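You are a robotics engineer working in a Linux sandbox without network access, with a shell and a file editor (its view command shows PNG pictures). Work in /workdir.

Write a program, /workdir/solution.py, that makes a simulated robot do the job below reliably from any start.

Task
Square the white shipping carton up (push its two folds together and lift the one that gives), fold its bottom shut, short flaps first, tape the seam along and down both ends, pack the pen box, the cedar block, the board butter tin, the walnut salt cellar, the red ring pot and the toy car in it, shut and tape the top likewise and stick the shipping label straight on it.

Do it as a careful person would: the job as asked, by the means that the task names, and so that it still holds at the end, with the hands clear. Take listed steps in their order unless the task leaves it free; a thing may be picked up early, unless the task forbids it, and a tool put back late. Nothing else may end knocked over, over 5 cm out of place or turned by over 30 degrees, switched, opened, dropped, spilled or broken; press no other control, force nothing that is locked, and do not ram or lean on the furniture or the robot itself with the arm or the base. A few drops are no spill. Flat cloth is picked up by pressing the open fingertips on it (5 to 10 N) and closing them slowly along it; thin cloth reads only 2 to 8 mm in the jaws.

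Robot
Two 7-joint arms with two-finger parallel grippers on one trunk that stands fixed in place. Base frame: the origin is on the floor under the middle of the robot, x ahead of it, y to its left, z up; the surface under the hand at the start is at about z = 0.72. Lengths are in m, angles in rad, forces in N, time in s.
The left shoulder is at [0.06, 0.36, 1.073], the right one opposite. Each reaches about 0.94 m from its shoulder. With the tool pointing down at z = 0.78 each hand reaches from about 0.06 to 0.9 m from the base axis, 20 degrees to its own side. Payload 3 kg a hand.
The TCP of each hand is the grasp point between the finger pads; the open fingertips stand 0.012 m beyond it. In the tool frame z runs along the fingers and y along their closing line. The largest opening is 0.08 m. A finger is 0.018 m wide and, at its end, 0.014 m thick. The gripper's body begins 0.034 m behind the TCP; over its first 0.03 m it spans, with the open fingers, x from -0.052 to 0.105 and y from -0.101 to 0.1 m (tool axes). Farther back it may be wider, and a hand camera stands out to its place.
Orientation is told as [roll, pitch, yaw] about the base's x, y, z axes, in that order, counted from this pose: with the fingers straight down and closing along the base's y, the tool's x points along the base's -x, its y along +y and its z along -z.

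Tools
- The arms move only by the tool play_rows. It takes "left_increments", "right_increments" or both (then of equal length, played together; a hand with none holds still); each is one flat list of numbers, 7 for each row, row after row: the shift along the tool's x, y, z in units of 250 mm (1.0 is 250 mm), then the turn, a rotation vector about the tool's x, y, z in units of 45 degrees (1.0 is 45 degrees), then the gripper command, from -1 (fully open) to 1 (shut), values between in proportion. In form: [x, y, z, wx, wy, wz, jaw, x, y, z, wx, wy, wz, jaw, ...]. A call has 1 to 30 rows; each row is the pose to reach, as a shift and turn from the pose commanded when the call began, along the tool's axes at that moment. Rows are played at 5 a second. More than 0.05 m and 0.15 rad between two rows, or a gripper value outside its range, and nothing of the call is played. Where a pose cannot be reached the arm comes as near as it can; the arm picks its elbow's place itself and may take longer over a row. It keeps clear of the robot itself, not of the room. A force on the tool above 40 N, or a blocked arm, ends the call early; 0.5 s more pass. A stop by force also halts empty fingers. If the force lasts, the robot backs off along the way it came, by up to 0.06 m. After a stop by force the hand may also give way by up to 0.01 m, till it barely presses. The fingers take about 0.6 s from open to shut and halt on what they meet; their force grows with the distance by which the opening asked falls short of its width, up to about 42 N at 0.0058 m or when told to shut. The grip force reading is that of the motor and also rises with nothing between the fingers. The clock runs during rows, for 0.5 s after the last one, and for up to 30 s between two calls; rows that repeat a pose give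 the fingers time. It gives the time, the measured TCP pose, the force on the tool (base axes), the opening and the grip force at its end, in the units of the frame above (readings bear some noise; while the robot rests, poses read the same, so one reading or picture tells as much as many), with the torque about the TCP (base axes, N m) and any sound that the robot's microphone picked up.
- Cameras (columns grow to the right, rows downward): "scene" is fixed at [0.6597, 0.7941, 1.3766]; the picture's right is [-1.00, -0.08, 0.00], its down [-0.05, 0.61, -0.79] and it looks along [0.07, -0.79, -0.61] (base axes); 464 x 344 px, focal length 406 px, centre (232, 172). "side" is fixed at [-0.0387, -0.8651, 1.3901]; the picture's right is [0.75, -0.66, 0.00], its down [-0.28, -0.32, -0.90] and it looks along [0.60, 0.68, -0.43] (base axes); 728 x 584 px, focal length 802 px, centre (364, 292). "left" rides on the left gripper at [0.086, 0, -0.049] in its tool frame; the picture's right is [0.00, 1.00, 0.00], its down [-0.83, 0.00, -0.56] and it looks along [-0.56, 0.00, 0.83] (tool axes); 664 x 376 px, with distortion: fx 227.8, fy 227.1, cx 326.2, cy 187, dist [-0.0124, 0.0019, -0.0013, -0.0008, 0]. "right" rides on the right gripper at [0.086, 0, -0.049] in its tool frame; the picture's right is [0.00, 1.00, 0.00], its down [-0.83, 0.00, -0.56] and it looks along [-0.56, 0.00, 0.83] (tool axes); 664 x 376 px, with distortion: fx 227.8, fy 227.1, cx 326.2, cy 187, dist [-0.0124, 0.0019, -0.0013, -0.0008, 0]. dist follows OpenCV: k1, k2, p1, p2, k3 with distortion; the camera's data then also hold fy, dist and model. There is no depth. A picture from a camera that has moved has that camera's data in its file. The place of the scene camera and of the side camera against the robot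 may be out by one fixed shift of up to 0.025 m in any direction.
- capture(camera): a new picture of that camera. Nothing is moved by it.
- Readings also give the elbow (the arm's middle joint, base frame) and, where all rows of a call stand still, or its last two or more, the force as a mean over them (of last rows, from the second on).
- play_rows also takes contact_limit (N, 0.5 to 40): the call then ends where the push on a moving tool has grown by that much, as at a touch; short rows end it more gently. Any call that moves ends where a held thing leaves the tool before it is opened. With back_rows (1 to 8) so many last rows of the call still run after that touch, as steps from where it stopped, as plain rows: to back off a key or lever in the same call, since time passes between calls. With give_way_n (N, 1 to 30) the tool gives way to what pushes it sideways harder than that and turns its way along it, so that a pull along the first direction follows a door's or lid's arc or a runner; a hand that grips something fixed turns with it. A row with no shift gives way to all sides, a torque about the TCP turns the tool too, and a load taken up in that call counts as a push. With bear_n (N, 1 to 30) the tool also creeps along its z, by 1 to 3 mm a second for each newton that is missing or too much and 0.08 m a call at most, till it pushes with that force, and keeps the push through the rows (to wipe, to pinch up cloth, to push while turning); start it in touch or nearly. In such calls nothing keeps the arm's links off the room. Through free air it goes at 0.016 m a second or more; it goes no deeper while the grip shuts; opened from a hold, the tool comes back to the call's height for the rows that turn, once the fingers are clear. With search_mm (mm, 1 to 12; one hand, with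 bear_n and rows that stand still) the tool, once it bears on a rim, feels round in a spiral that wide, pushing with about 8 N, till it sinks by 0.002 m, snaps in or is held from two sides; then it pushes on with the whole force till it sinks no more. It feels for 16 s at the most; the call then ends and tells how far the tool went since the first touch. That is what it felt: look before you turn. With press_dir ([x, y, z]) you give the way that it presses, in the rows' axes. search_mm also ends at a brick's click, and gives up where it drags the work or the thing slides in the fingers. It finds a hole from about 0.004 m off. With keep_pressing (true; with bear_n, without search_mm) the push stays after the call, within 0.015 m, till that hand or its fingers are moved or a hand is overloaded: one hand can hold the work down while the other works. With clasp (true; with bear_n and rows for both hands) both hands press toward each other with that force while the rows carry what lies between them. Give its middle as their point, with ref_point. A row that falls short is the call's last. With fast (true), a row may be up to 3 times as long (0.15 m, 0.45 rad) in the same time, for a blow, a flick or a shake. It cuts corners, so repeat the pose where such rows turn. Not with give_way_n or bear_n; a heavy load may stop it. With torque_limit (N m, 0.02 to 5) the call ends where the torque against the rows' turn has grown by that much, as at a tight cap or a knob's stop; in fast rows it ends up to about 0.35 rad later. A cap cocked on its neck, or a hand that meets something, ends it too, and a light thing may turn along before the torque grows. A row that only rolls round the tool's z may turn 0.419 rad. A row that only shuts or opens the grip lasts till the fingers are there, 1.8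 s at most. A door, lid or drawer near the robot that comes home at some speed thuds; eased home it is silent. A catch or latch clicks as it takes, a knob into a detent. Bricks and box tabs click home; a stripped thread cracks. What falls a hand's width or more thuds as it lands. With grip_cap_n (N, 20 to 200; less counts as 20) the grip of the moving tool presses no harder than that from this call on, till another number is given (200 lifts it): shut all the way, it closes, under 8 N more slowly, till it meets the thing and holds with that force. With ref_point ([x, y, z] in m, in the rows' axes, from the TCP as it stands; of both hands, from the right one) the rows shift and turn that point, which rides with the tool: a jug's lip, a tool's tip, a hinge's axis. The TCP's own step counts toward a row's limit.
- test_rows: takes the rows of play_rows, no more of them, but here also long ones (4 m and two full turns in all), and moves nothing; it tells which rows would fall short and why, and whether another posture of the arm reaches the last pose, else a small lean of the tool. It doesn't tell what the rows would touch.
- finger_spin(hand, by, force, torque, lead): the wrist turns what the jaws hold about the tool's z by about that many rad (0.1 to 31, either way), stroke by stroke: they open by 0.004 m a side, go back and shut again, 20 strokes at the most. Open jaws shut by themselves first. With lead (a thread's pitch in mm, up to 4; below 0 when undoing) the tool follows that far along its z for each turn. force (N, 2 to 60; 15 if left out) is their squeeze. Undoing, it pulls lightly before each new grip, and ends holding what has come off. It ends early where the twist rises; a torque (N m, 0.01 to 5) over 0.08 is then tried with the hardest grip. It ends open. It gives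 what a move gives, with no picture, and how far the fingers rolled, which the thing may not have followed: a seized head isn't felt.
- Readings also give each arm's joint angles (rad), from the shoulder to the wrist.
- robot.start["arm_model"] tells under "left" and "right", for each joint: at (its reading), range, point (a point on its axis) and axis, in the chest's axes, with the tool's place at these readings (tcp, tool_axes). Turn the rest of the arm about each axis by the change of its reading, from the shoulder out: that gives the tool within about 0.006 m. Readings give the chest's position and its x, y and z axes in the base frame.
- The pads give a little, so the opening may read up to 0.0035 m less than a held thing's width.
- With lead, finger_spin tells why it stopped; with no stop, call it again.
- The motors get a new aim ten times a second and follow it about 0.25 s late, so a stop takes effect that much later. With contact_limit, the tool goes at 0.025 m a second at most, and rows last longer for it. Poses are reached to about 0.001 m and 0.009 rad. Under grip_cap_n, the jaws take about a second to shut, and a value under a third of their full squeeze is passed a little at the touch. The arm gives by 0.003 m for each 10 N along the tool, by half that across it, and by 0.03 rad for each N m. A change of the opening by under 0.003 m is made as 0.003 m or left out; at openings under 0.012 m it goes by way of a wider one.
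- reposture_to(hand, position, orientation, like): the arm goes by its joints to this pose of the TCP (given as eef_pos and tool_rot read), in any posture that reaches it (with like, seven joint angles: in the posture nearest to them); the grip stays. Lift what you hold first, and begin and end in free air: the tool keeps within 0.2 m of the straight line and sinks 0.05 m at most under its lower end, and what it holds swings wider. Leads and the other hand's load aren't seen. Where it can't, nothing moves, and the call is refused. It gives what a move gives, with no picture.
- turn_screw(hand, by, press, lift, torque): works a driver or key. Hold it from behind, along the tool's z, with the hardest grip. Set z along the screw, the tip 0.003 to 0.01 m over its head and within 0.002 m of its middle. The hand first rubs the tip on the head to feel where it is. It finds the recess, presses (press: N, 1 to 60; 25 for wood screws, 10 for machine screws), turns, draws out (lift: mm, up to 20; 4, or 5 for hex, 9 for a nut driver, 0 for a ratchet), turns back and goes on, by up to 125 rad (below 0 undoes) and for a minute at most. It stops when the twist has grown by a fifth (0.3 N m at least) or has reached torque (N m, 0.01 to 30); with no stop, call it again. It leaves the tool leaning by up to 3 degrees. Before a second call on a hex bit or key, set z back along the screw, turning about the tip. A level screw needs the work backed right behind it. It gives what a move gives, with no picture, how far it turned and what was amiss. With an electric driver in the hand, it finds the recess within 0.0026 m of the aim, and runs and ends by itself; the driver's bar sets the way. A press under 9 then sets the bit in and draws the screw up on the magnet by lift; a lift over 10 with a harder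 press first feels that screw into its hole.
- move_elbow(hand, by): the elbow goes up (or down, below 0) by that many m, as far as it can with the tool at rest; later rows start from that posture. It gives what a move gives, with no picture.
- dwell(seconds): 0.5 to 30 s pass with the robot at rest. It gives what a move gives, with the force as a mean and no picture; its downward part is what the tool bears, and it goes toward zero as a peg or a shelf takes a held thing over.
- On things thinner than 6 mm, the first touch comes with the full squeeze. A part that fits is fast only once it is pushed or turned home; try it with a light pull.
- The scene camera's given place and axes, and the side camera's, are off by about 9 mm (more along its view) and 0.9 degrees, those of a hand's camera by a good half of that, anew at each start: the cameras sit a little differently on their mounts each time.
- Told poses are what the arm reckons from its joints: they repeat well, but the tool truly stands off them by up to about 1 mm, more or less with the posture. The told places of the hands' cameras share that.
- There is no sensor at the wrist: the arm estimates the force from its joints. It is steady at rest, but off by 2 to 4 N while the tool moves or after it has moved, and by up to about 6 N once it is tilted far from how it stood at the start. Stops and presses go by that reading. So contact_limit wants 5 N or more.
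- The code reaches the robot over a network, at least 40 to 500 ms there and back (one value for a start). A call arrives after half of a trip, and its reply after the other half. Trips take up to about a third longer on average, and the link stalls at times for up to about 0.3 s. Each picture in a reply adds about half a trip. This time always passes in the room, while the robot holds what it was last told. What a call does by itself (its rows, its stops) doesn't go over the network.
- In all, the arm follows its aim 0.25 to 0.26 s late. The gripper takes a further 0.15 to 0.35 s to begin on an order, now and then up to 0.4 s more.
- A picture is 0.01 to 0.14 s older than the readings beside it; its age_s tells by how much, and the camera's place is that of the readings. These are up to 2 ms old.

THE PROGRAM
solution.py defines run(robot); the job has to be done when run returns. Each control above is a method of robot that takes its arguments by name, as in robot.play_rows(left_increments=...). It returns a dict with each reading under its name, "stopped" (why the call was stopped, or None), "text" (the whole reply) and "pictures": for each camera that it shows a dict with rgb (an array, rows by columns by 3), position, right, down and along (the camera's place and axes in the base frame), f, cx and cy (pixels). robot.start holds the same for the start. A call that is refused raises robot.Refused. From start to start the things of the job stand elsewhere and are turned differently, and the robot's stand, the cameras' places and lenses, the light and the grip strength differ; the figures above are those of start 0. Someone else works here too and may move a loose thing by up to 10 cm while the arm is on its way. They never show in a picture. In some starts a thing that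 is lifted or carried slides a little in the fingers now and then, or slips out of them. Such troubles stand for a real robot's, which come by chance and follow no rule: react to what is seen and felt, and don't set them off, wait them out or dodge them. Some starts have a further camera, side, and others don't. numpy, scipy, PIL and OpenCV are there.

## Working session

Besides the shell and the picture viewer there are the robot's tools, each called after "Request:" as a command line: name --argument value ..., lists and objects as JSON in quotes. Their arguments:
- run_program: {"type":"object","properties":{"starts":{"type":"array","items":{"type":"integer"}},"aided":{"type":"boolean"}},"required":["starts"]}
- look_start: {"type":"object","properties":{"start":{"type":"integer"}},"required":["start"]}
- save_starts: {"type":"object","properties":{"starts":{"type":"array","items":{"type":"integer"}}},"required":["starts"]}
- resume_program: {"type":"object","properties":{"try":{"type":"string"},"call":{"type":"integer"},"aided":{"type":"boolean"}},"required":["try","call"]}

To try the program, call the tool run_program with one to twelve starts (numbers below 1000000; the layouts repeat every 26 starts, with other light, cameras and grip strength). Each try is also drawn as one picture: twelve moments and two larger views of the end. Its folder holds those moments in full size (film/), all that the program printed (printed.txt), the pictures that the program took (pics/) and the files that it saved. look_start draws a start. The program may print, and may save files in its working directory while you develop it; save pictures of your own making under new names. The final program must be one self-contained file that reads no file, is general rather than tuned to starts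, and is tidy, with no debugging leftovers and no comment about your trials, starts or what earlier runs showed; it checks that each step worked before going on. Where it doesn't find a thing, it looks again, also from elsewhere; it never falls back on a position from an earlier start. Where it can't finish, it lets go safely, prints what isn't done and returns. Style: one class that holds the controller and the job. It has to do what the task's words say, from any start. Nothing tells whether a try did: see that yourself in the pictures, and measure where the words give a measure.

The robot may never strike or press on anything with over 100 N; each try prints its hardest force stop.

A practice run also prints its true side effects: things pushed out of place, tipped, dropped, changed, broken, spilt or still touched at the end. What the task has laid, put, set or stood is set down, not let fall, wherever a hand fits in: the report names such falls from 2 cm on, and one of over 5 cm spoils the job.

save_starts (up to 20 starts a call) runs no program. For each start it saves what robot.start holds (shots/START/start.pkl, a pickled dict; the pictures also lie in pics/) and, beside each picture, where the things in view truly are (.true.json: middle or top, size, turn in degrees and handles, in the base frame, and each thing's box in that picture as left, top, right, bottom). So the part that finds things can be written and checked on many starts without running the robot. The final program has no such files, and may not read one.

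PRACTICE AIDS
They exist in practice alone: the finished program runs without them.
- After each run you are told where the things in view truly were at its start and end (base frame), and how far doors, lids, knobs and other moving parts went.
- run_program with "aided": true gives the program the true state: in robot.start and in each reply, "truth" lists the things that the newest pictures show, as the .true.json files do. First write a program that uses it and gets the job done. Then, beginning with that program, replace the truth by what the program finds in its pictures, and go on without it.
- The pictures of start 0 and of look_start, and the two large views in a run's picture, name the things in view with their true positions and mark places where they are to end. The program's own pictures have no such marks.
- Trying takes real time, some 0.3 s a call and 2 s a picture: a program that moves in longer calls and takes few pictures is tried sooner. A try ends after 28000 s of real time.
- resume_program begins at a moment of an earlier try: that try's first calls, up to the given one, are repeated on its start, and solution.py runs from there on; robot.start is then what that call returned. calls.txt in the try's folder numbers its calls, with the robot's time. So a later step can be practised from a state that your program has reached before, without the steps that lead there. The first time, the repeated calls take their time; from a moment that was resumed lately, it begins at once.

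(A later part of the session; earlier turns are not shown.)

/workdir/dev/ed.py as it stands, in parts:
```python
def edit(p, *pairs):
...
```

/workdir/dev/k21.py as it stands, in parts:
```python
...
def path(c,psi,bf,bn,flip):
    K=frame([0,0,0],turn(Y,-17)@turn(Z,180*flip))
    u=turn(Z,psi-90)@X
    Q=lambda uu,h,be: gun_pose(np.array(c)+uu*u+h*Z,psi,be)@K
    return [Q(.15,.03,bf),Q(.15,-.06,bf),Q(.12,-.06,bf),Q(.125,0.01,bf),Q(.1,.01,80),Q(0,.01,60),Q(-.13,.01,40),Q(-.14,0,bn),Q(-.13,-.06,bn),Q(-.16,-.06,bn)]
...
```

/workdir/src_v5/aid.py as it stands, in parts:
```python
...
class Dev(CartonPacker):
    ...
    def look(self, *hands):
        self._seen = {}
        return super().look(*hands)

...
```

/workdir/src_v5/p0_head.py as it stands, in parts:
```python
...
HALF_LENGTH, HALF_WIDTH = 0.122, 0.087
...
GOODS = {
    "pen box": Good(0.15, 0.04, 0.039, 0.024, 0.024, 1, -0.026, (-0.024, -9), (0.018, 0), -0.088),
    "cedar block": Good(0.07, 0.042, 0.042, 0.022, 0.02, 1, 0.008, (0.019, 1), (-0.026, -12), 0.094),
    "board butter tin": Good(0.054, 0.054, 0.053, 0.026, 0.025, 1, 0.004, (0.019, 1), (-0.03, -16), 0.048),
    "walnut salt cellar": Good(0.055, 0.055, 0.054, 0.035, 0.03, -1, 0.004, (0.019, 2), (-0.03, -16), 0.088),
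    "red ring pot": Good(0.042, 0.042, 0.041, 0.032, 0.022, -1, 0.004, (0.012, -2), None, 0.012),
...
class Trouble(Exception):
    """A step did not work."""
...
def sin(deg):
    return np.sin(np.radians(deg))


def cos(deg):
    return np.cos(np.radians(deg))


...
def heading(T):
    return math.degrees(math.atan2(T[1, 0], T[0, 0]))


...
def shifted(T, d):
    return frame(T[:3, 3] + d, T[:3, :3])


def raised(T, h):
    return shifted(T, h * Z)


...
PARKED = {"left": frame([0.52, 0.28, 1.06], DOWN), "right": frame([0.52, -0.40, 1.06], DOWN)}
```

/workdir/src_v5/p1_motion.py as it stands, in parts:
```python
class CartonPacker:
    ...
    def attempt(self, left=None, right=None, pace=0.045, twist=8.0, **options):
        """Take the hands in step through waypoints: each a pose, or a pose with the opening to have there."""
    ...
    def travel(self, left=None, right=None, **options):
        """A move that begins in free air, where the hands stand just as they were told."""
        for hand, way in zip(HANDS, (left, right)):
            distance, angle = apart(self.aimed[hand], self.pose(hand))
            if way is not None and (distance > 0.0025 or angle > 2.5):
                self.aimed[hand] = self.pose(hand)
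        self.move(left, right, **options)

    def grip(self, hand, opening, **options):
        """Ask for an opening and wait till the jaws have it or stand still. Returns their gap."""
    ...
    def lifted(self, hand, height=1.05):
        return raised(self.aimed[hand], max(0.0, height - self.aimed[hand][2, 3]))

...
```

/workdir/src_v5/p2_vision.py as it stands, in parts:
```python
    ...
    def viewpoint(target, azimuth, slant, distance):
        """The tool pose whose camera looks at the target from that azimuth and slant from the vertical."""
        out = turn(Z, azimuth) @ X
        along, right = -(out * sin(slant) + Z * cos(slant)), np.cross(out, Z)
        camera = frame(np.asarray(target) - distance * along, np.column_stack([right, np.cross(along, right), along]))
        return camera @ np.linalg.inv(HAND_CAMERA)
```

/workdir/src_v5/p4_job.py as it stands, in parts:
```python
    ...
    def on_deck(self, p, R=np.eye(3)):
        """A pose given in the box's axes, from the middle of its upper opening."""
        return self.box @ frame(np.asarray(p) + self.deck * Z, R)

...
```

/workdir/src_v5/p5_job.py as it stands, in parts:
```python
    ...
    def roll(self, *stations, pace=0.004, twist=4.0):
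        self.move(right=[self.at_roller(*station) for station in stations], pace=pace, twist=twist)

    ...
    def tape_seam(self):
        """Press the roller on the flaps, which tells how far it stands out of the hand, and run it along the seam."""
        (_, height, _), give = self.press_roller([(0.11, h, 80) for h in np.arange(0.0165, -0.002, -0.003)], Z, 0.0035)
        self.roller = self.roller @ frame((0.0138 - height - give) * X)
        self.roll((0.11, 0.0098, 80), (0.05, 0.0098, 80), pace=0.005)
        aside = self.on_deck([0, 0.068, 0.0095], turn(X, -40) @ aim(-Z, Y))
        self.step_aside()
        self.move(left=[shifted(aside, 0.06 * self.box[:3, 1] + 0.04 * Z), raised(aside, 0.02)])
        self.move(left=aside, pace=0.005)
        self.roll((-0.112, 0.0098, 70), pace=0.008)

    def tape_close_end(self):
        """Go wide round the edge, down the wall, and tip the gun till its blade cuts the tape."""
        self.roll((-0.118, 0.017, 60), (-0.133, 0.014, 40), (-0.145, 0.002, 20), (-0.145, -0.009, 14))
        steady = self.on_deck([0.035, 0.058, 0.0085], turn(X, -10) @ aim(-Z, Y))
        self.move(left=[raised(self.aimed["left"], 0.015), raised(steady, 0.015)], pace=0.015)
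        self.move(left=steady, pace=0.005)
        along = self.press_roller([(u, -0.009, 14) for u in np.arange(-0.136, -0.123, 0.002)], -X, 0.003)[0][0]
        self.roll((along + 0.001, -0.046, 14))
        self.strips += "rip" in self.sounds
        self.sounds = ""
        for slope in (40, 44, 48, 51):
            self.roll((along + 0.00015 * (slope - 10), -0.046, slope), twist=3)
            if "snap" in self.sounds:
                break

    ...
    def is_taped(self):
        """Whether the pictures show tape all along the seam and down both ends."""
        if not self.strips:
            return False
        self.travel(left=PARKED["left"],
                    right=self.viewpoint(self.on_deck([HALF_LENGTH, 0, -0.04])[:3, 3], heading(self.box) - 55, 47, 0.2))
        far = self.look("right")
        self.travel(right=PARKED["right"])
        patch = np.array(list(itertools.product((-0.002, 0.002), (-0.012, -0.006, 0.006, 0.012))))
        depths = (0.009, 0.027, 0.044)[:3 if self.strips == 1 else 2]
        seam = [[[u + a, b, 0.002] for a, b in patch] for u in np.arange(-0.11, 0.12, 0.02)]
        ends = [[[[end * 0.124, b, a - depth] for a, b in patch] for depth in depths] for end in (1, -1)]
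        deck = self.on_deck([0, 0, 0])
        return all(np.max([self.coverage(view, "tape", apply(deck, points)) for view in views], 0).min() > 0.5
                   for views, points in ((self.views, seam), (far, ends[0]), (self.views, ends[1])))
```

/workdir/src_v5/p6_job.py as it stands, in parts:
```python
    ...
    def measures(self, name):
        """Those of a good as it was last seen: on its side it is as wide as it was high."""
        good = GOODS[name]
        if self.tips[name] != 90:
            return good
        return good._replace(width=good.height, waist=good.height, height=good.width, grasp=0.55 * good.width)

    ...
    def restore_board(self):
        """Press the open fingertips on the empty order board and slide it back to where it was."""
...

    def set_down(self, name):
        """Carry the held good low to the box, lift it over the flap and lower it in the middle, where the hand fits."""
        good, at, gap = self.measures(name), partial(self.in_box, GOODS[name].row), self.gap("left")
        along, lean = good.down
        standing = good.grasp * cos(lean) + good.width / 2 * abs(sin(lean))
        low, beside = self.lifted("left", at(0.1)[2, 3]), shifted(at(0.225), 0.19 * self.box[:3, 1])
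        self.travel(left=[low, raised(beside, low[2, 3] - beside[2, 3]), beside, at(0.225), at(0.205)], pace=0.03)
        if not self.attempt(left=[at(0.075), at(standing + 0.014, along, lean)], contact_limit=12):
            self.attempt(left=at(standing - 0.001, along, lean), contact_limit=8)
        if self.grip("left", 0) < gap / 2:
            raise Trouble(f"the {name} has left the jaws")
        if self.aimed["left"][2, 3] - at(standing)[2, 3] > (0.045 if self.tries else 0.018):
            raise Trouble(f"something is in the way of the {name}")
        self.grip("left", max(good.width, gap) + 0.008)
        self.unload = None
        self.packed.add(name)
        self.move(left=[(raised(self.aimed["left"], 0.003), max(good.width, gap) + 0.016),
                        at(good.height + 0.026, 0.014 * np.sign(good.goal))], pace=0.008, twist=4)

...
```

```bash
cd /workdir && python3 - <<'E'
import sys; sys.path.insert(0,'dev')
from ed import edit
edit("p5_job.py",
('''        self.travel(left=PARKED["left"],
                    right=self.viewpoint(self.on_deck([HALF_LENGTH, 0, -0.04])[:3, 3], heading(self.box) - 55, 47, 0.2))
        far = self.look("right")
''','''        far_end = self.on_deck([HALF_LENGTH, 0, -0.04])[:3, 3]
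        with suppress(Trouble):  # as near to that viewpoint as the arm gets is near enough
            self.travel(PARKED["left"], self.viewpoint(far_end, heading(self.box) - 57, 46, 0.2))
        far = self.look("right")
'''),
('''        self.roll((0.11, 0.0098, 80), (0.05, 0.0098, 80), pace=0.005)
''','''        self.roll((0.11, 0.0098, 80), (0.05, 0.0098, 80), pace=0.005)
        if "rip" not in self.sounds:
            raise Trouble("the tape is not heard to run off its roll")
'''),
('''        self.strips += "rip" in self.sounds
        self.sounds = ""
''','''        self.strips, self.sounds = self.strips + 1, ""
'''))
edit("p6_job.py",
(('''    def set_down(self, name):''','''        self.grip("left", max(good.width, gap) + 0.008)'''),
'''    def lower(self, good, along, lean):
        """Lower the held good at that place till it meets something. Returns how far above the floor that is."""
        at = partial(self.in_box, good.row)
        standing = good.grasp * cos(lean) + good.width / 2 * abs(sin(lean))
        if not self.attempt(left=[at(0.075), at(standing + 0.014, along, lean)], contact_limit=12):
            self.attempt(left=at(standing - 0.001, along, lean), contact_limit=8)
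        return self.aimed["left"][2, 3] - at(standing)[2, 3]

    def set_down(self, name):
        """Carry the held good low to the box, lift it over the flap and stand it in the middle, where the hand fits."""
        good, at, gap = self.measures(name), partial(self.in_box, GOODS[name].row), self.gap("left")
        low, beside = self.lifted("left", at(0.1)[2, 3]), shifted(at(0.225), 0.19 * self.box[:3, 1])
        self.travel(left=[low, raised(beside, low[2, 3] - beside[2, 3]), beside, at(0.225), at(0.205)], pace=0.03)
        along, lean = good.down
        above = self.lower(good, along, lean)
        if above > 0.018:
            above = self.lower(good, along - 0.012 * np.sign(along), lean / 2)
        if self.grip("left", 0) < gap / 2:
            raise Trouble(f"the {name} has left the jaws")
        if above > (0.045 if self.tries else 0.018):
            raise Trouble(f"something is in the way of the {name}")
'''))
E
awk 'length>120 {print FILENAME":"FNR": "$0}' src/p*.py; timeout 500 python3 dev/fake.py 2>&1 | grep -v "^==\|pick\|aside" | cut -c1-150; python3 build.py -r 80:109 15 -l 16
```

```text
tight right [ 0.57  0.16 -0.08  1.92  0.01  1.06  2.05] ['place_box:874', 'drag_box:879']
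tight right [ 0.67  0.2  -0.18  1.97  0.04  0.97  2.04] ['place_box:874', 'drag_box:880']
  drag pen box
The job is done.
resume 080_start109 call 450
```

```bash
cd /workdir && ls && cat build.py && wc -l src/* && ls runs | tail -20
```

```text
__pycache__
build.py
dev
exp
mk.sh
mont.py
pics
runs
shots
solution.py
src
src_old
src_v2
src_v3
src_v4
src_v5
start0
v
#!/usr/bin/env python3
"""build.py [--final] [-r RUN[:START] FIRST] [-l LAST] [-c CODE | -x FILE] [-k HOOKFILE]   (steps by number)"""
import sys, glob, base64, pickle
a = sys.argv[1:]
src = "".join(open(f).read() for f in sorted(glob.glob("/workdir/src/p[0-8]*.py")))
if "--final" in a:
    src += open("/workdir/src/p9_run.py").read()
else:
    state = first = last = None
    if "-r" in a:
        run, first = a[a.index("-r") + 1:a.index("-r") + 3]; first = int(first)
        d = glob.glob(f"/workdir/runs/{int(run.split(':')[0]):03d}_start" + (run.split(':')[1] if ':' in run else '*'))[0]
        raw = open(f"{d}/state_{a[a.index('-s') + 1] if '-s' in a else first}.pkl", "rb").read(); state = base64.b64encode(raw).decode()
        print("resume", d.split("/")[-1], "call", pickle.loads(raw)["calls"])
    if "-l" in a: last = int(a[a.index("-l") + 1])
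    hook = open(a[a.index("-k") + 1]).read() if "-k" in a else ""
    src += open("/workdir/src/aid.py").read() + f"\nSTATE, FIRST, LAST, HOOK = {state!r}, {first!r}, {last!r}, {hook!r}\n"
    code = a[a.index('-c') + 1] if '-c' in a else open(a[a.index('-x') + 1]).read() if '-x' in a else ''
    src += f"CODE, ONLY = {code!r}, {'-x' in a}\n"
compile(src, "solution.py", "exec")
open("/workdir/solution.py", "w").write(src)
  125 src/aid.py
  185 src/p0_head.py
  166 src/p1_motion.py
   42 src/p2_vision.py
  377 src/p2z_fit.py
  151 src/p3_job.py
   71 src/p4_job.py
  195 src/p5_job.py
  210 src/p6_job.py
  136 src/p7_job.py
    4 src/p9_run.py
 1662 total
078_start83
078_start84
078_start85
078_start86
078_start87
078_start88
078_start89
079_start84
080_start104
080_start105
080_start106
080_start107
080_start108
080_start109
080_start110
080_start111
080_start112
080_start113
080_start114
080_start115
```

Request:
resume_program --try "080_start109" --call 450 --aided true

```text
start 109: the program ran to its end; ended at 1003 s after 95 calls; force stops 0; side effects: none; picture: runs/081_start109/film.png
truly, at the start (base frame, m): white shipping carton middle [0.683, -0.055, 0.722], turned -77.0 degrees; pen box middle [0.929, 0.218, 0.747], turned -93.0 degrees; white shipping carton inside top [0.639, -0.066, 0.808], turned -77.0 degrees; cedar block middle [0.759, 0.184, 0.746], turned -97.0 degrees; board butter tin middle [0.85, 0.271, 0.748], turned -94.0 degrees; walnut salt cellar middle [0.844, 0.177, 0.753], turned -94.0 degrees; red ring pot middle [0.765, 0.278, 0.752], turned -94.0 degrees; toy car middle [0.687, 0.233, 0.752], turned -90.0 degrees; shipping label middle [0.933, -0.254, 0.795], turned -111.0 degrees; white shipping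 carton back bottom flap middle [0.63, -0.242, 0.732], turned to 0.0 degrees (shut 90.0, open 0.0); white shipping carton right bottom flap middle [0.641, -0.275, 0.725], turned to -0.0 degrees (shut 90.0, open 0.0); order board middle [0.807, 0.225, 0.727], turned -94.0 degrees; white shipping carton back wall middle [0.721, -0.221, 0.732], turned to 178.0 degrees (shut 90.0, open 0.0); white shipping carton right wall middle [0.729, -0.255, 0.725], turned to 2.0 degrees (shut 90.0, open 0.0); white shipping carton back top flap middle [0.812, -0.2, 0.732], turned to 0.0 degrees (shut 90.0, open 0.0); white shipping carton front bottom flap middle [0.591, -0.077, 0.722], turned to 0.0 degrees (shut 90.0, open 0.0)
truly, at the end (base frame, m): white shipping carton middle [0.657, -0.164, 0.772], turned 170.0 degrees; pen box middle [0.586, -0.07, 0.739], turned -89.0 degrees; white shipping carton inside top [0.672, -0.079, 0.728], turned 170.0 degrees; cedar block middle [0.775, -0.062, 0.738], turned -100.0 degrees; board butter tin middle [0.728, -0.058, 0.74], turned -85.0 degrees; walnut salt cellar middle [0.737, -0.12, 0.746], turned 64.0 degrees; red ring pot middle [0.665, -0.11, 0.741], turned -147.0 degrees; toy car middle [0.651, -0.048, 0.743], turned -100.0 degrees; shipping label middle [0.933, -0.254, 0.795], turned -111.0 degrees; white shipping carton front top flap middle [0.657, -0.164, 0.866], turned to -0.1 degrees (shut 90.0, open 0.0); white shipping carton back top flap middle [0.687, 0.007, 0.866], turned to 0.5 degrees (shut 90.0, open 0.0); white shipping carton right top flap middle [0.552, -0.058, 0.862], turned to 0.0 degrees (shut 90.0, open 0.0); red tape gun middle [0.78, -0.459, 0.749], turned 6.0 degrees; white shipping carton back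 wall middle [0.687, 0.007, 0.772], turned to 90.1 degrees (shut 90.0, open 0.0); order board middle [0.807, 0.225, 0.727], turned -94.0 degrees; white shipping carton right wall middle [0.552, -0.058, 0.772], turned to 89.9 degrees (shut 90.0, open 0.0)
truly, parts that move: white shipping carton back bottom flap turns from 90 (shut) to 0 (open) degrees: 0 at the start, -0.3 to 90.3 on the way, 90 at the end; white shipping carton right bottom flap turns from 90 (shut) to 0 (open) degrees: -0 at the start, -0 to 123.8 on the way, 89.8 at the end; white shipping carton back wall turns from 90 (shut) to 0 (open) degrees: 178 at the start, 45.1 to 178 on the way, 90.1 at the end; white shipping carton right wall turns from 90 (shut) to 0 (open) degrees: 2 at the start, 2 to 134.9 on the way, 89.9 at the end; white shipping carton back top flap turns from 90 (shut) to 0 (open) degrees: 0 at the start, -0.1 to 0.5 on the way, 0.5 at the end; white shipping carton front bottom flap turns from 90 (shut) to 0 (open) degrees: 0 at the start, -1.4 to 90.3 on the way, 90 at the end; white shipping carton left wall turns from 90 (shut) to 0 (open) degrees: 2 at the start, 2 to 91.3 on the way, 89.9 at the end; white shipping carton left bottom flap turns from 90 (shut) to 0 (open) degrees: 0 at the start, -0.2 to 124.2 on the way, 89.8 at the end
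While trying to pack the red ring pot: something is in the way of the red ring pot
-- 15 pack the red ring pot: 2 tries, call 518
The job is done.
== end call=545 t=1003 real=195
```

```bash
cd /workdir && cat runs/081_start109/log.txt | head -80; python3 build.py -r 80:112 8 -l 9
```

```text
== 15 pack the red ring pot call=450 t=834 real=0
[451 835s] rise:314 | l [0.571,0.08,1.05] e[0.3,-0.1,-0.2] F[1,0,0] g0.0800 | r [0.571,-0.236,1.05] e[0.2,0.2,0.0] F[-1,-1,-2] g0.0800 
[452 836s] find_carton:597 | l [0.575,0.082,1.042] e[0.1,0.3,0.2] F[1,1,0] g0.0800 | r [0.575,-0.236,1.042] e[-0.1,0.2,0.2] F[-1,-1,-1] g0.0800 
[453 837s] look:383 | l [0.575,0.081,1.041] e[0.2,0.1,0.0] F[1,1,0] g0.0800 | r [0.575,-0.236,1.041] e[0.0,0.2,0.1] F[-1,-1,-1] g0.0800 
   fit [ 0.6743 -0.0775] [-10.3, 90.1, -0.5, -1.0, 2.1, 0.3] 0.91
   true [ 0.6745 -0.0785] -10 [-0.1, -1.1, 0.5, 0.0] box [-0.071,-0.008,0.019] y-76.0 t0; block [0.094,0.032,0.018] y-102.0 t0; tin [0.047,0.03,0.02] y-86.0 t0; cellar [0.049,-0.026,0.026] y53.0 t180
[456 840s] pack:1384 | r [0.52,-0.4,1.06] e[0.1,0.1,0.5] F[-1,-1,-1] g0.0800 
[457 843s] sight:750 | l [0.72,0.22,0.98] e[0.5,0.2,0.4] F[1,-1,2] g0.0800 
[458 844s] look:383 | l [0.72,0.22,0.979] e[0.5,-0.4,-0.7] F[1,0,1] g0.0800 
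   spot red ring pot 0.96 [0.7647 0.28   0.735 ] -90.0 tip0 ([0.765, 0.278, 0.752], -94.0, 0)
   spot toy car 0.98 [0.6867 0.235  0.735 ] 90.0 tip0 ([0.687, 0.233, 0.752], -90.0, 0)
[460 848s] home_in:762 | l [0.765,0.28,0.818] e[0.4,0.3,1.1] F[0,1,1] g0.0800 
[461 850s] look:383 | l [0.765,0.28,0.817] e[0.5,0.2,0.0] F[0,1,1] g0.0800 
   spot red ring pot 0.94 [0.7639 0.2778 0.735 ] -90.0 tip0 ([0.765, 0.278, 0.752], -94.0, 0)
[463 851s] pick:1309 | l [0.764,0.282,0.792] e[-0.1,-0.2,0.1] F[-1,3,0] g0.0800 
[464 853s] pick:1310 | l [0.764,0.282,0.792] e[-0.2,-0.2,0.2] F[-2,3,0] g0.0577 
[465 855s] pick:1311 | l [0.764,0.282,0.756] e[-0.1,0.1,-1.1] F[0,-1,1] g0.0577 
[466 856s] pick:1316 | l [0.764,0.282,0.757] e[-0.1,-0.1,0.2] F[-1,-2,1] g0.0406 
[467 857s] pick:1316 | l [0.764,0.282,0.757] e[-0.1,-0.1,0.2] F[-1,-2,1] g0.0406 
[468 859s] pick:1320 | l [0.764,0.282,0.777] e[0.0,-0.1,-0.2] F[-1,0,1] g0.0406 
[469 860s] pick:1321 | l [0.764,0.282,0.817] e[-0.4,0.0,-0.2] F[0,0,2] g0.0406 
[470 864s] set_down:1340 | l [0.669,-0.105,0.933] e[-0.1,-0.4,0.8] F[0,-1,0] g0.0406 
[471 872s] lower:1332 | l [0.681,-0.108,0.777] e[0.0,0.0,0.0] F[-1,-1,2] g0.0406 
   STOP 471 stopped in row 4 (left hand): the force on the tool changed by as much as was asked; the commanded pose now lies on the row's line, as far along as th 
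[472 875s] lower:1332 | l [0.669,-0.105,0.773] e[0.0,0.0,0.0] F[0,1,0] g0.0406 
   STOP 472 stopped in row 2 (left hand): the force on the tool changed by as much as was asked; the commanded pose now lies on the row's line, as far along as th 
[473 876s] set_down:1345 | l [0.669,-0.105,0.773] e[0.0,-0.1,0.2] F[0,1,0] g0.0406 
While trying to pack the red ring pot: something is in the way of the red ring pot
[474 877s] put_down:334 | l [0.669,-0.105,0.773] e[-0.1,-0.1,0.1] F[1,1,0] g0.0406 
[475 883s] put_down:337 | l [0.764,0.281,0.779] e[0.6,-0.3,1.9] F[1,0,1] g0.0406 
[476 885s] put_down:338 | l [0.764,0.282,0.758] e[0.4,-0.2,1.4] F[1,-1,1] g0.0406 
[477 887s] put_down:339 | l [0.764,0.282,0.758] e[0.5,-0.2,1.4] F[0,0,1] g0.0647 
[478 888s] put_down:341 | l [0.764,0.282,0.808] e[0.0,-0.1,0.8] F[0,1,1] g0.0647 
[479 891s] let_go:348 | l [0.763,0.282,0.837] e[-0.5,-0.1,0.4] F[0,0,2] g0.0749 | r [0.52,-0.4,1.09] e[-0.2,0.3,-0.1] F[-2,0,-1] g0.0800 
[480 892s] reset:323 | l [0.764,0.281,1.052] e[-0.3,-0.5,1.5] F[0,1,0] g0.0749 
[482 896s] reset:323 | r [0.52,-0.4,1.09] e[-0.2,0.4,0.0] F[-2,1,-1] g0.0800 
[484 898s] rise:314 | l [0.52,0.28,1.06] e[0.0,-0.2,0.3] F[0,1,0] g0.0749 | r [0.52,-0.4,1.06] e[0.4,0.3,0.0] F[-1,0,0] g0.0800 
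[485 900s] find_carton:597 | l [0.575,0.081,1.041] e[-0.3,-0.1,0.0] F[0,-1,2] g0.0776 | r [0.575,-0.236,1.041] e[-0.1,0.3,-0.2] F[-2,-1,-2] g0.0800 
[486 901s] look:383 | l [0.575,0.081,1.041] e[0.1,-0.1,-0.4] F[0,-1,1] g0.0776 | r [0.575,-0.236,1.041] e[-0.1,-0.1,-0.3] F[-2,-1,-2] g0.0800 
   fit [ 0.6751 -0.0781] [-10.0, 90.2, -0.3, -1.3, 1.7, 0.2] 0.89
   true [ 0.6755 -0.0795] -10 [-0.1, -1.1, 0.5, 0.0] box [-0.071,-0.008,0.019] y-76.0 t0; block [0.094,0.033,0.018] y-102.0 t0; tin [0.047,0.03,0.02] y-86.0 t0; cellar [0.065,-0.028,0.026] y60.0 t180
[489 904s] pack:1384 | r [0.52,-0.4,1.06] e[-0.0,-0.4,0.1] F[-1,1,-1] g0.0800 
[490 907s] sight:750 | l [0.62,0.301,1.05] e[-0.3,1.0,-0.1] F[-2,-1,0] g0.0776 
[491 908s] look:383 | l [0.62,0.3,1.05] e[-0.2,-0.4,-0.1] F[-1,-1,1] g0.0776 
   spot order board 0.88 [0.8045 0.2275 0.72  ] -93.2 tip0 ([0.807, 0.225, 0.727], -94.0, 0)
[493 910s] sight:750 | l [0.72,0.22,0.98] e[-0.2,-0.1,0.2] F[-2,0,2] g0.0776 
[494 910s] look:383 | l [0.72,0.22,0.98] e[-0.5,-0.2,-0.2] F[-2,0,1] g0.0776 
   spot red ring pot 0.96 [0.7633 0.2793 0.735 ] -90.0 tip0 ([0.764, 0.278, 0.752], -94.0, 0)
   spot toy car 0.98 [0.6868 0.235  0.735 ] 89.3 tip0 ([0.687, 0.233, 0.752], -90.0, 0)
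[496 914s] home_in:762 | l [0.764,0.28,0.818] e[0.5,0.5,1.1] F[0,0,1] g0.0776 
[497 914s] look:383 | l [0.763,0.28,0.817] e[-0.1,0.5,0.2] F[0,0,0] g0.0776 
   spot red ring pot 0.97 [0.7641 0.2778 0.735 ] -45.0 tip0 ([0.764, 0.278, 0.752], -94.0, 0)
[499 915s] pick:1309 | l [0.762,0.281,0.793] e[0.6,0.3,0.9] F[-1,0,1] g0.0776 
[500 917s] pick:1310 | l [0.762,0.281,0.792] e[0.2,0.3,-0.2] F[0,0,1] g0.0577 
[501 919s] pick:1311 | l [0.761,0.281,0.757] e[-0.4,0.0,-0.1] F[-1,0,0] g0.0577 
[502 921s] pick:1316 | l [0.761,0.281,0.757] e[-0.4,0.1,-0.1] F[-1,0,0] g0.0406 
[503 922s] pick:1316 | l [0.761,0.281,0.757] e[-0.4,0.1,-0.1] F[-1,0,1] g0.0406 
[504 923s] pick:1320 | l [0.761,0.281,0.777] e[-0.7,0.2,0.1] F[-1,1,1] g0.0406 
[505 924s] pick:1321 | l [0.761,0.28,0.816] e[-0.2,-0.2,-0.7] F[-1,0,1] g0.0406 
[506 929s] set_down:1340 | l [0.67,-0.106,0.933] e[-0.0,-0.4,0.1] F[-1,1,0] g0.0406 
[507 937s] lower:1332 | l [0.68,-0.108,0.775] e[0.0,0.0,0.0] F[0,0,1] g0.0406 
   STOP 507 stopped in row 4 (left hand): the force on the tool changed by as much as was asked; the commanded pose now lies on the row's line, as far along as th 
[508 940s] lower:1332 | l [0.67,-0.104,0.764] e[-0.6,1.2,0.4] F[-2,0,1] g0.0406 
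[509 941s] lower:1333 | l [0.67,-0.104,0.749] e[-1.0,1.1,0.2] F[-1,0,1] g0.0406 
[510 942s] set_down:1345 | l [0.67,-0.104,0.749] e[-0.9,1.3,0.1] F[0,0,1] g0.0406 
[511 943s] set_down:1349 | l [0.67,-0.104,0.749] e[-0.9,1.3,0.1] F[0,1,1] g0.0507 
[512 945s] set_down:1352 | l [0.684,-0.107,0.785] e[-0.3,1.0,-0.4] F[0,0,0] g0.0577 
[513 948s] pack:1396 | l [0.672,-0.104,0.977] e[1.5,1.2,-0.7] F[0,0,1] g0.0577 
[514 949s] rise:314 | l [0.673,-0.105,1.049] e[2.3,0.6,-0.6] F[0,-1,2] g0.0577 | r [0.52,-0.4,1.06] e[0.2,0.2,-0.1] F[-3,0,-1] g0.0800 
[515 951s] find_carton:597 | l [0.578,0.081,1.043] e[2.4,0.6,1.8] F[-2,0,1] g0.0776 | r [0.576,-0.237,1.041] e[0.1,0.2,-0.4] F[-1,0,0] g0.0800 
[516 952s] look:383 | l [0.578,0.08,1.043] e[1.9,0.2,1.6] F[-2,1,0] g0.0776 | r [0.576,-0.237,1.041] e[0.1,-0.3,-0.4] F[-1,0,0] g0.0800 
   fit [ 0.6752 -0.078 ] [-10.0, 90.1, -0.4, -0.9, 1.7, 0.3] 0.9
   true [ 0.6755 -0.0795] -10 [-0.1, -1.1, 0.5, 0.0] box [-0.076,-0.008,0.019] y-81.0 t0; block [0.094,0.033,0.018] y-102.0 t0; tin [0.047,0.03,0.02] y-86.0 t0; cellar [0.071,-0.03,0.026] y64.0 t180; pot [-0.003,-0.03,0.021] y-148.0 t0
-- 15 pack the red ring pot: 2 tries, call 518
== 16 pack the toy car call=518 t=952 real=136
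[519 955s] pack:1384 | r [0.52,-0.4,1.06] e[-0.3,0.1,-0.5] F[0,1,-1] g0.0800 
[520 958s] sight:750 | l [0.72,0.22,0.98] e[0.2,-0.4,0.2] F[-1,0,1] g0.0776 
[521 958s] look:383 | l [0.72,0.22,0.98] e[-0.2,-0.1,0.0] F[-1,1,1] g0.0776 
   spot toy car 0.97 [0.6868 0.235  0.735 ] 89.3 tip0 ([0.687, 0.233, 0.752], -90.0, 0)
[523 963s] home_in:762 | l [0.687,0.234,0.815] e[0.4,-0.5,0.3] F[-1,0,0] g0.0776 
resume 080_start112 call 122
```

View /workdir/runs/081_start109/film.png

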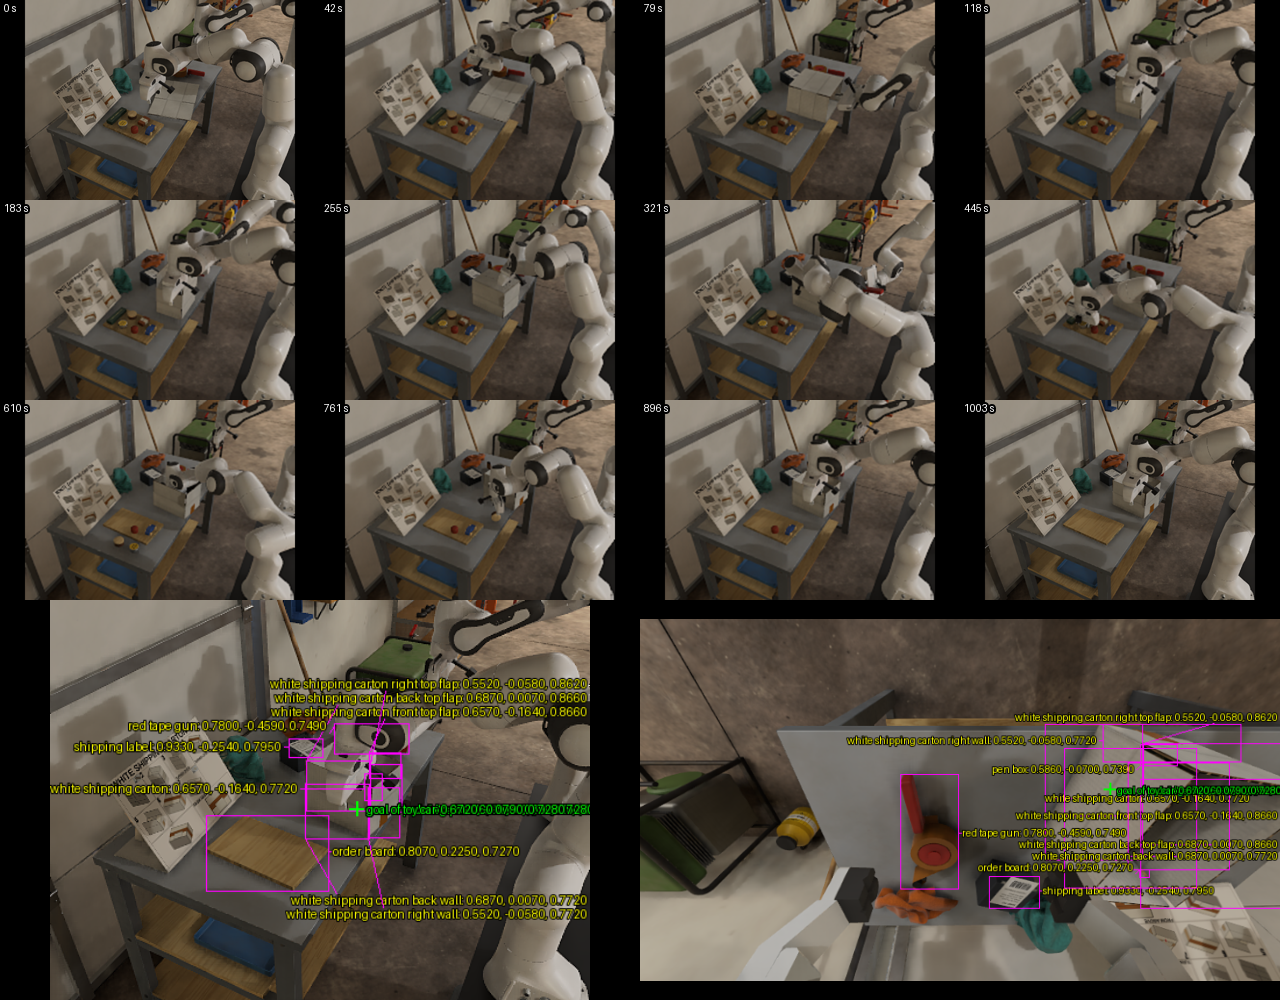

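Request:
resume_program --try "080_start112" --call 122 --aided true

```text
start 112: the program ran to its end; ended at 401 s after 78 calls; force stops 0; side effects: none; picture: runs/082_start112/film.png
truly, at the start (base frame, m): white shipping carton middle [0.733, -0.043, 0.722], turned -88.0 degrees; pen box middle [0.924, 0.21, 0.747], turned -97.0 degrees; white shipping carton inside top [0.688, -0.045, 0.808], turned -88.0 degrees; cedar block middle [0.752, 0.191, 0.746], turned -101.0 degrees; board butter tin middle [0.849, 0.27, 0.748], turned -98.0 degrees; walnut salt cellar middle [0.836, 0.177, 0.753], turned -98.0 degrees; red ring pot middle [0.766, 0.284, 0.752], turned -98.0 degrees; toy car middle [0.684, 0.246, 0.752], turned -94.0 degrees; shipping label middle [0.94, -0.288, 0.795], turned -87.0 degrees; white shipping carton back bottom flap middle [0.644, -0.216, 0.732], turned to 0.0 degrees (shut 90.0, open 0.0); white shipping carton back wall middle [0.738, -0.213, 0.732], turned to 178.0 degrees (shut 90.0, open 0.0); white shipping carton right bottom flap middle [0.649, -0.251, 0.725], turned to -0.0 degrees (shut 90.0, open 0.0); white shipping carton right wall middle [0.739, -0.249, 0.725], turned to 2.0 degrees (shut 90.0, open 0.0); white shipping carton front bottom flap middle [0.639, -0.046, 0.722], turned to 0.0 degrees (shut 90.0, open 0.0); white shipping carton left bottom flap middle [0.642, -0.011, 0.729], turned to 0.0 degrees (shut 90.0, open 0.0); white shipping carton left wall middle [0.731, -0.008, 0.729], turned to 2.0 degrees (shut 90.0, open 0.0)
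truly, at the end (base frame, m): white shipping carton middle [0.663, -0.171, 0.856], turned -10.0 degrees; pen box middle [0.924, 0.21, 0.747], turned -97.0 degrees; white shipping carton inside top [0.677, -0.086, 0.901], turned -10.0 degrees; cedar block middle [0.752, 0.191, 0.746], turned -101.0 degrees; board butter tin middle [0.849, 0.27, 0.748], turned -98.0 degrees; walnut salt cellar middle [0.836, 0.177, 0.753], turned -98.0 degrees; red ring pot middle [0.766, 0.284, 0.752], turned -98.0 degrees; toy car middle [0.684, 0.246, 0.752], turned -94.0 degrees; shipping label middle [0.94, -0.288, 0.795], turned -87.0 degrees; white shipping carton front bottom flap middle [0.67, -0.129, 0.907], turned to 90.2 degrees (shut 90.0, open 0.0); white shipping carton left bottom flap middle [0.6, -0.072, 0.903], turned to 90.0 degrees (shut 90.0, open 0.0); white shipping carton back wall middle [0.693, 0.0, 0.856], turned to 90.2 degrees (shut 90.0, open 0.0); white shipping carton back bottom flap middle [0.685, -0.043, 0.907], turned to 90.2 degrees (shut 90.0, open 0.0); white shipping carton left wall middle [0.558, -0.065, 0.856], turned to 89.8 degrees (shut 90.0, open 0.0); white shipping carton front top flap middle [0.663, -0.17, 0.763], turned to 1.0 degrees (shut 90.0, open 0.0); white shipping carton right bottom flap middle [0.755, -0.099, 0.903], turned to 90.0 degrees (shut 90.0, open 0.0)
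truly, parts that move: white shipping carton back bottom flap turns from 90 (shut) to 0 (open) degrees: 0 at the start, -1 to 90.3 on the way, 90.2 at the end; white shipping carton back wall turns from 90 (shut) to 0 (open) degrees: 178 at the start, 45.1 to 178 on the way, 90.2 at the end; white shipping carton right bottom flap turns from 90 (shut) to 0 (open) degrees: -0 at the start, -0 to 124.4 on the way, 90 at the end; white shipping carton right wall turns from 90 (shut) to 0 (open) degrees: 2 at the start, 2 to 134.9 on the way, 89.8 at the end; white shipping carton front bottom flap turns from 90 (shut) to 0 (open) degrees: 0 at the start, -1.6 to 90.3 on the way, 90.2 at the end; white shipping carton left bottom flap turns from 90 (shut) to 0 (open) degrees: 0 at the start, -0.3 to 124.3 on the way, 90 at the end; white shipping carton left wall turns from 90 (shut) to 0 (open) degrees: 2 at the start, 2 to 91.8 on the way, 89.8 at the end; white shipping carton right top flap turns from 90 (shut) to 0 (open) degrees: -0 at the start, -0 to -0 on the way, 0 at the end
The job is done.
== end call=200 t=401 real=279
```

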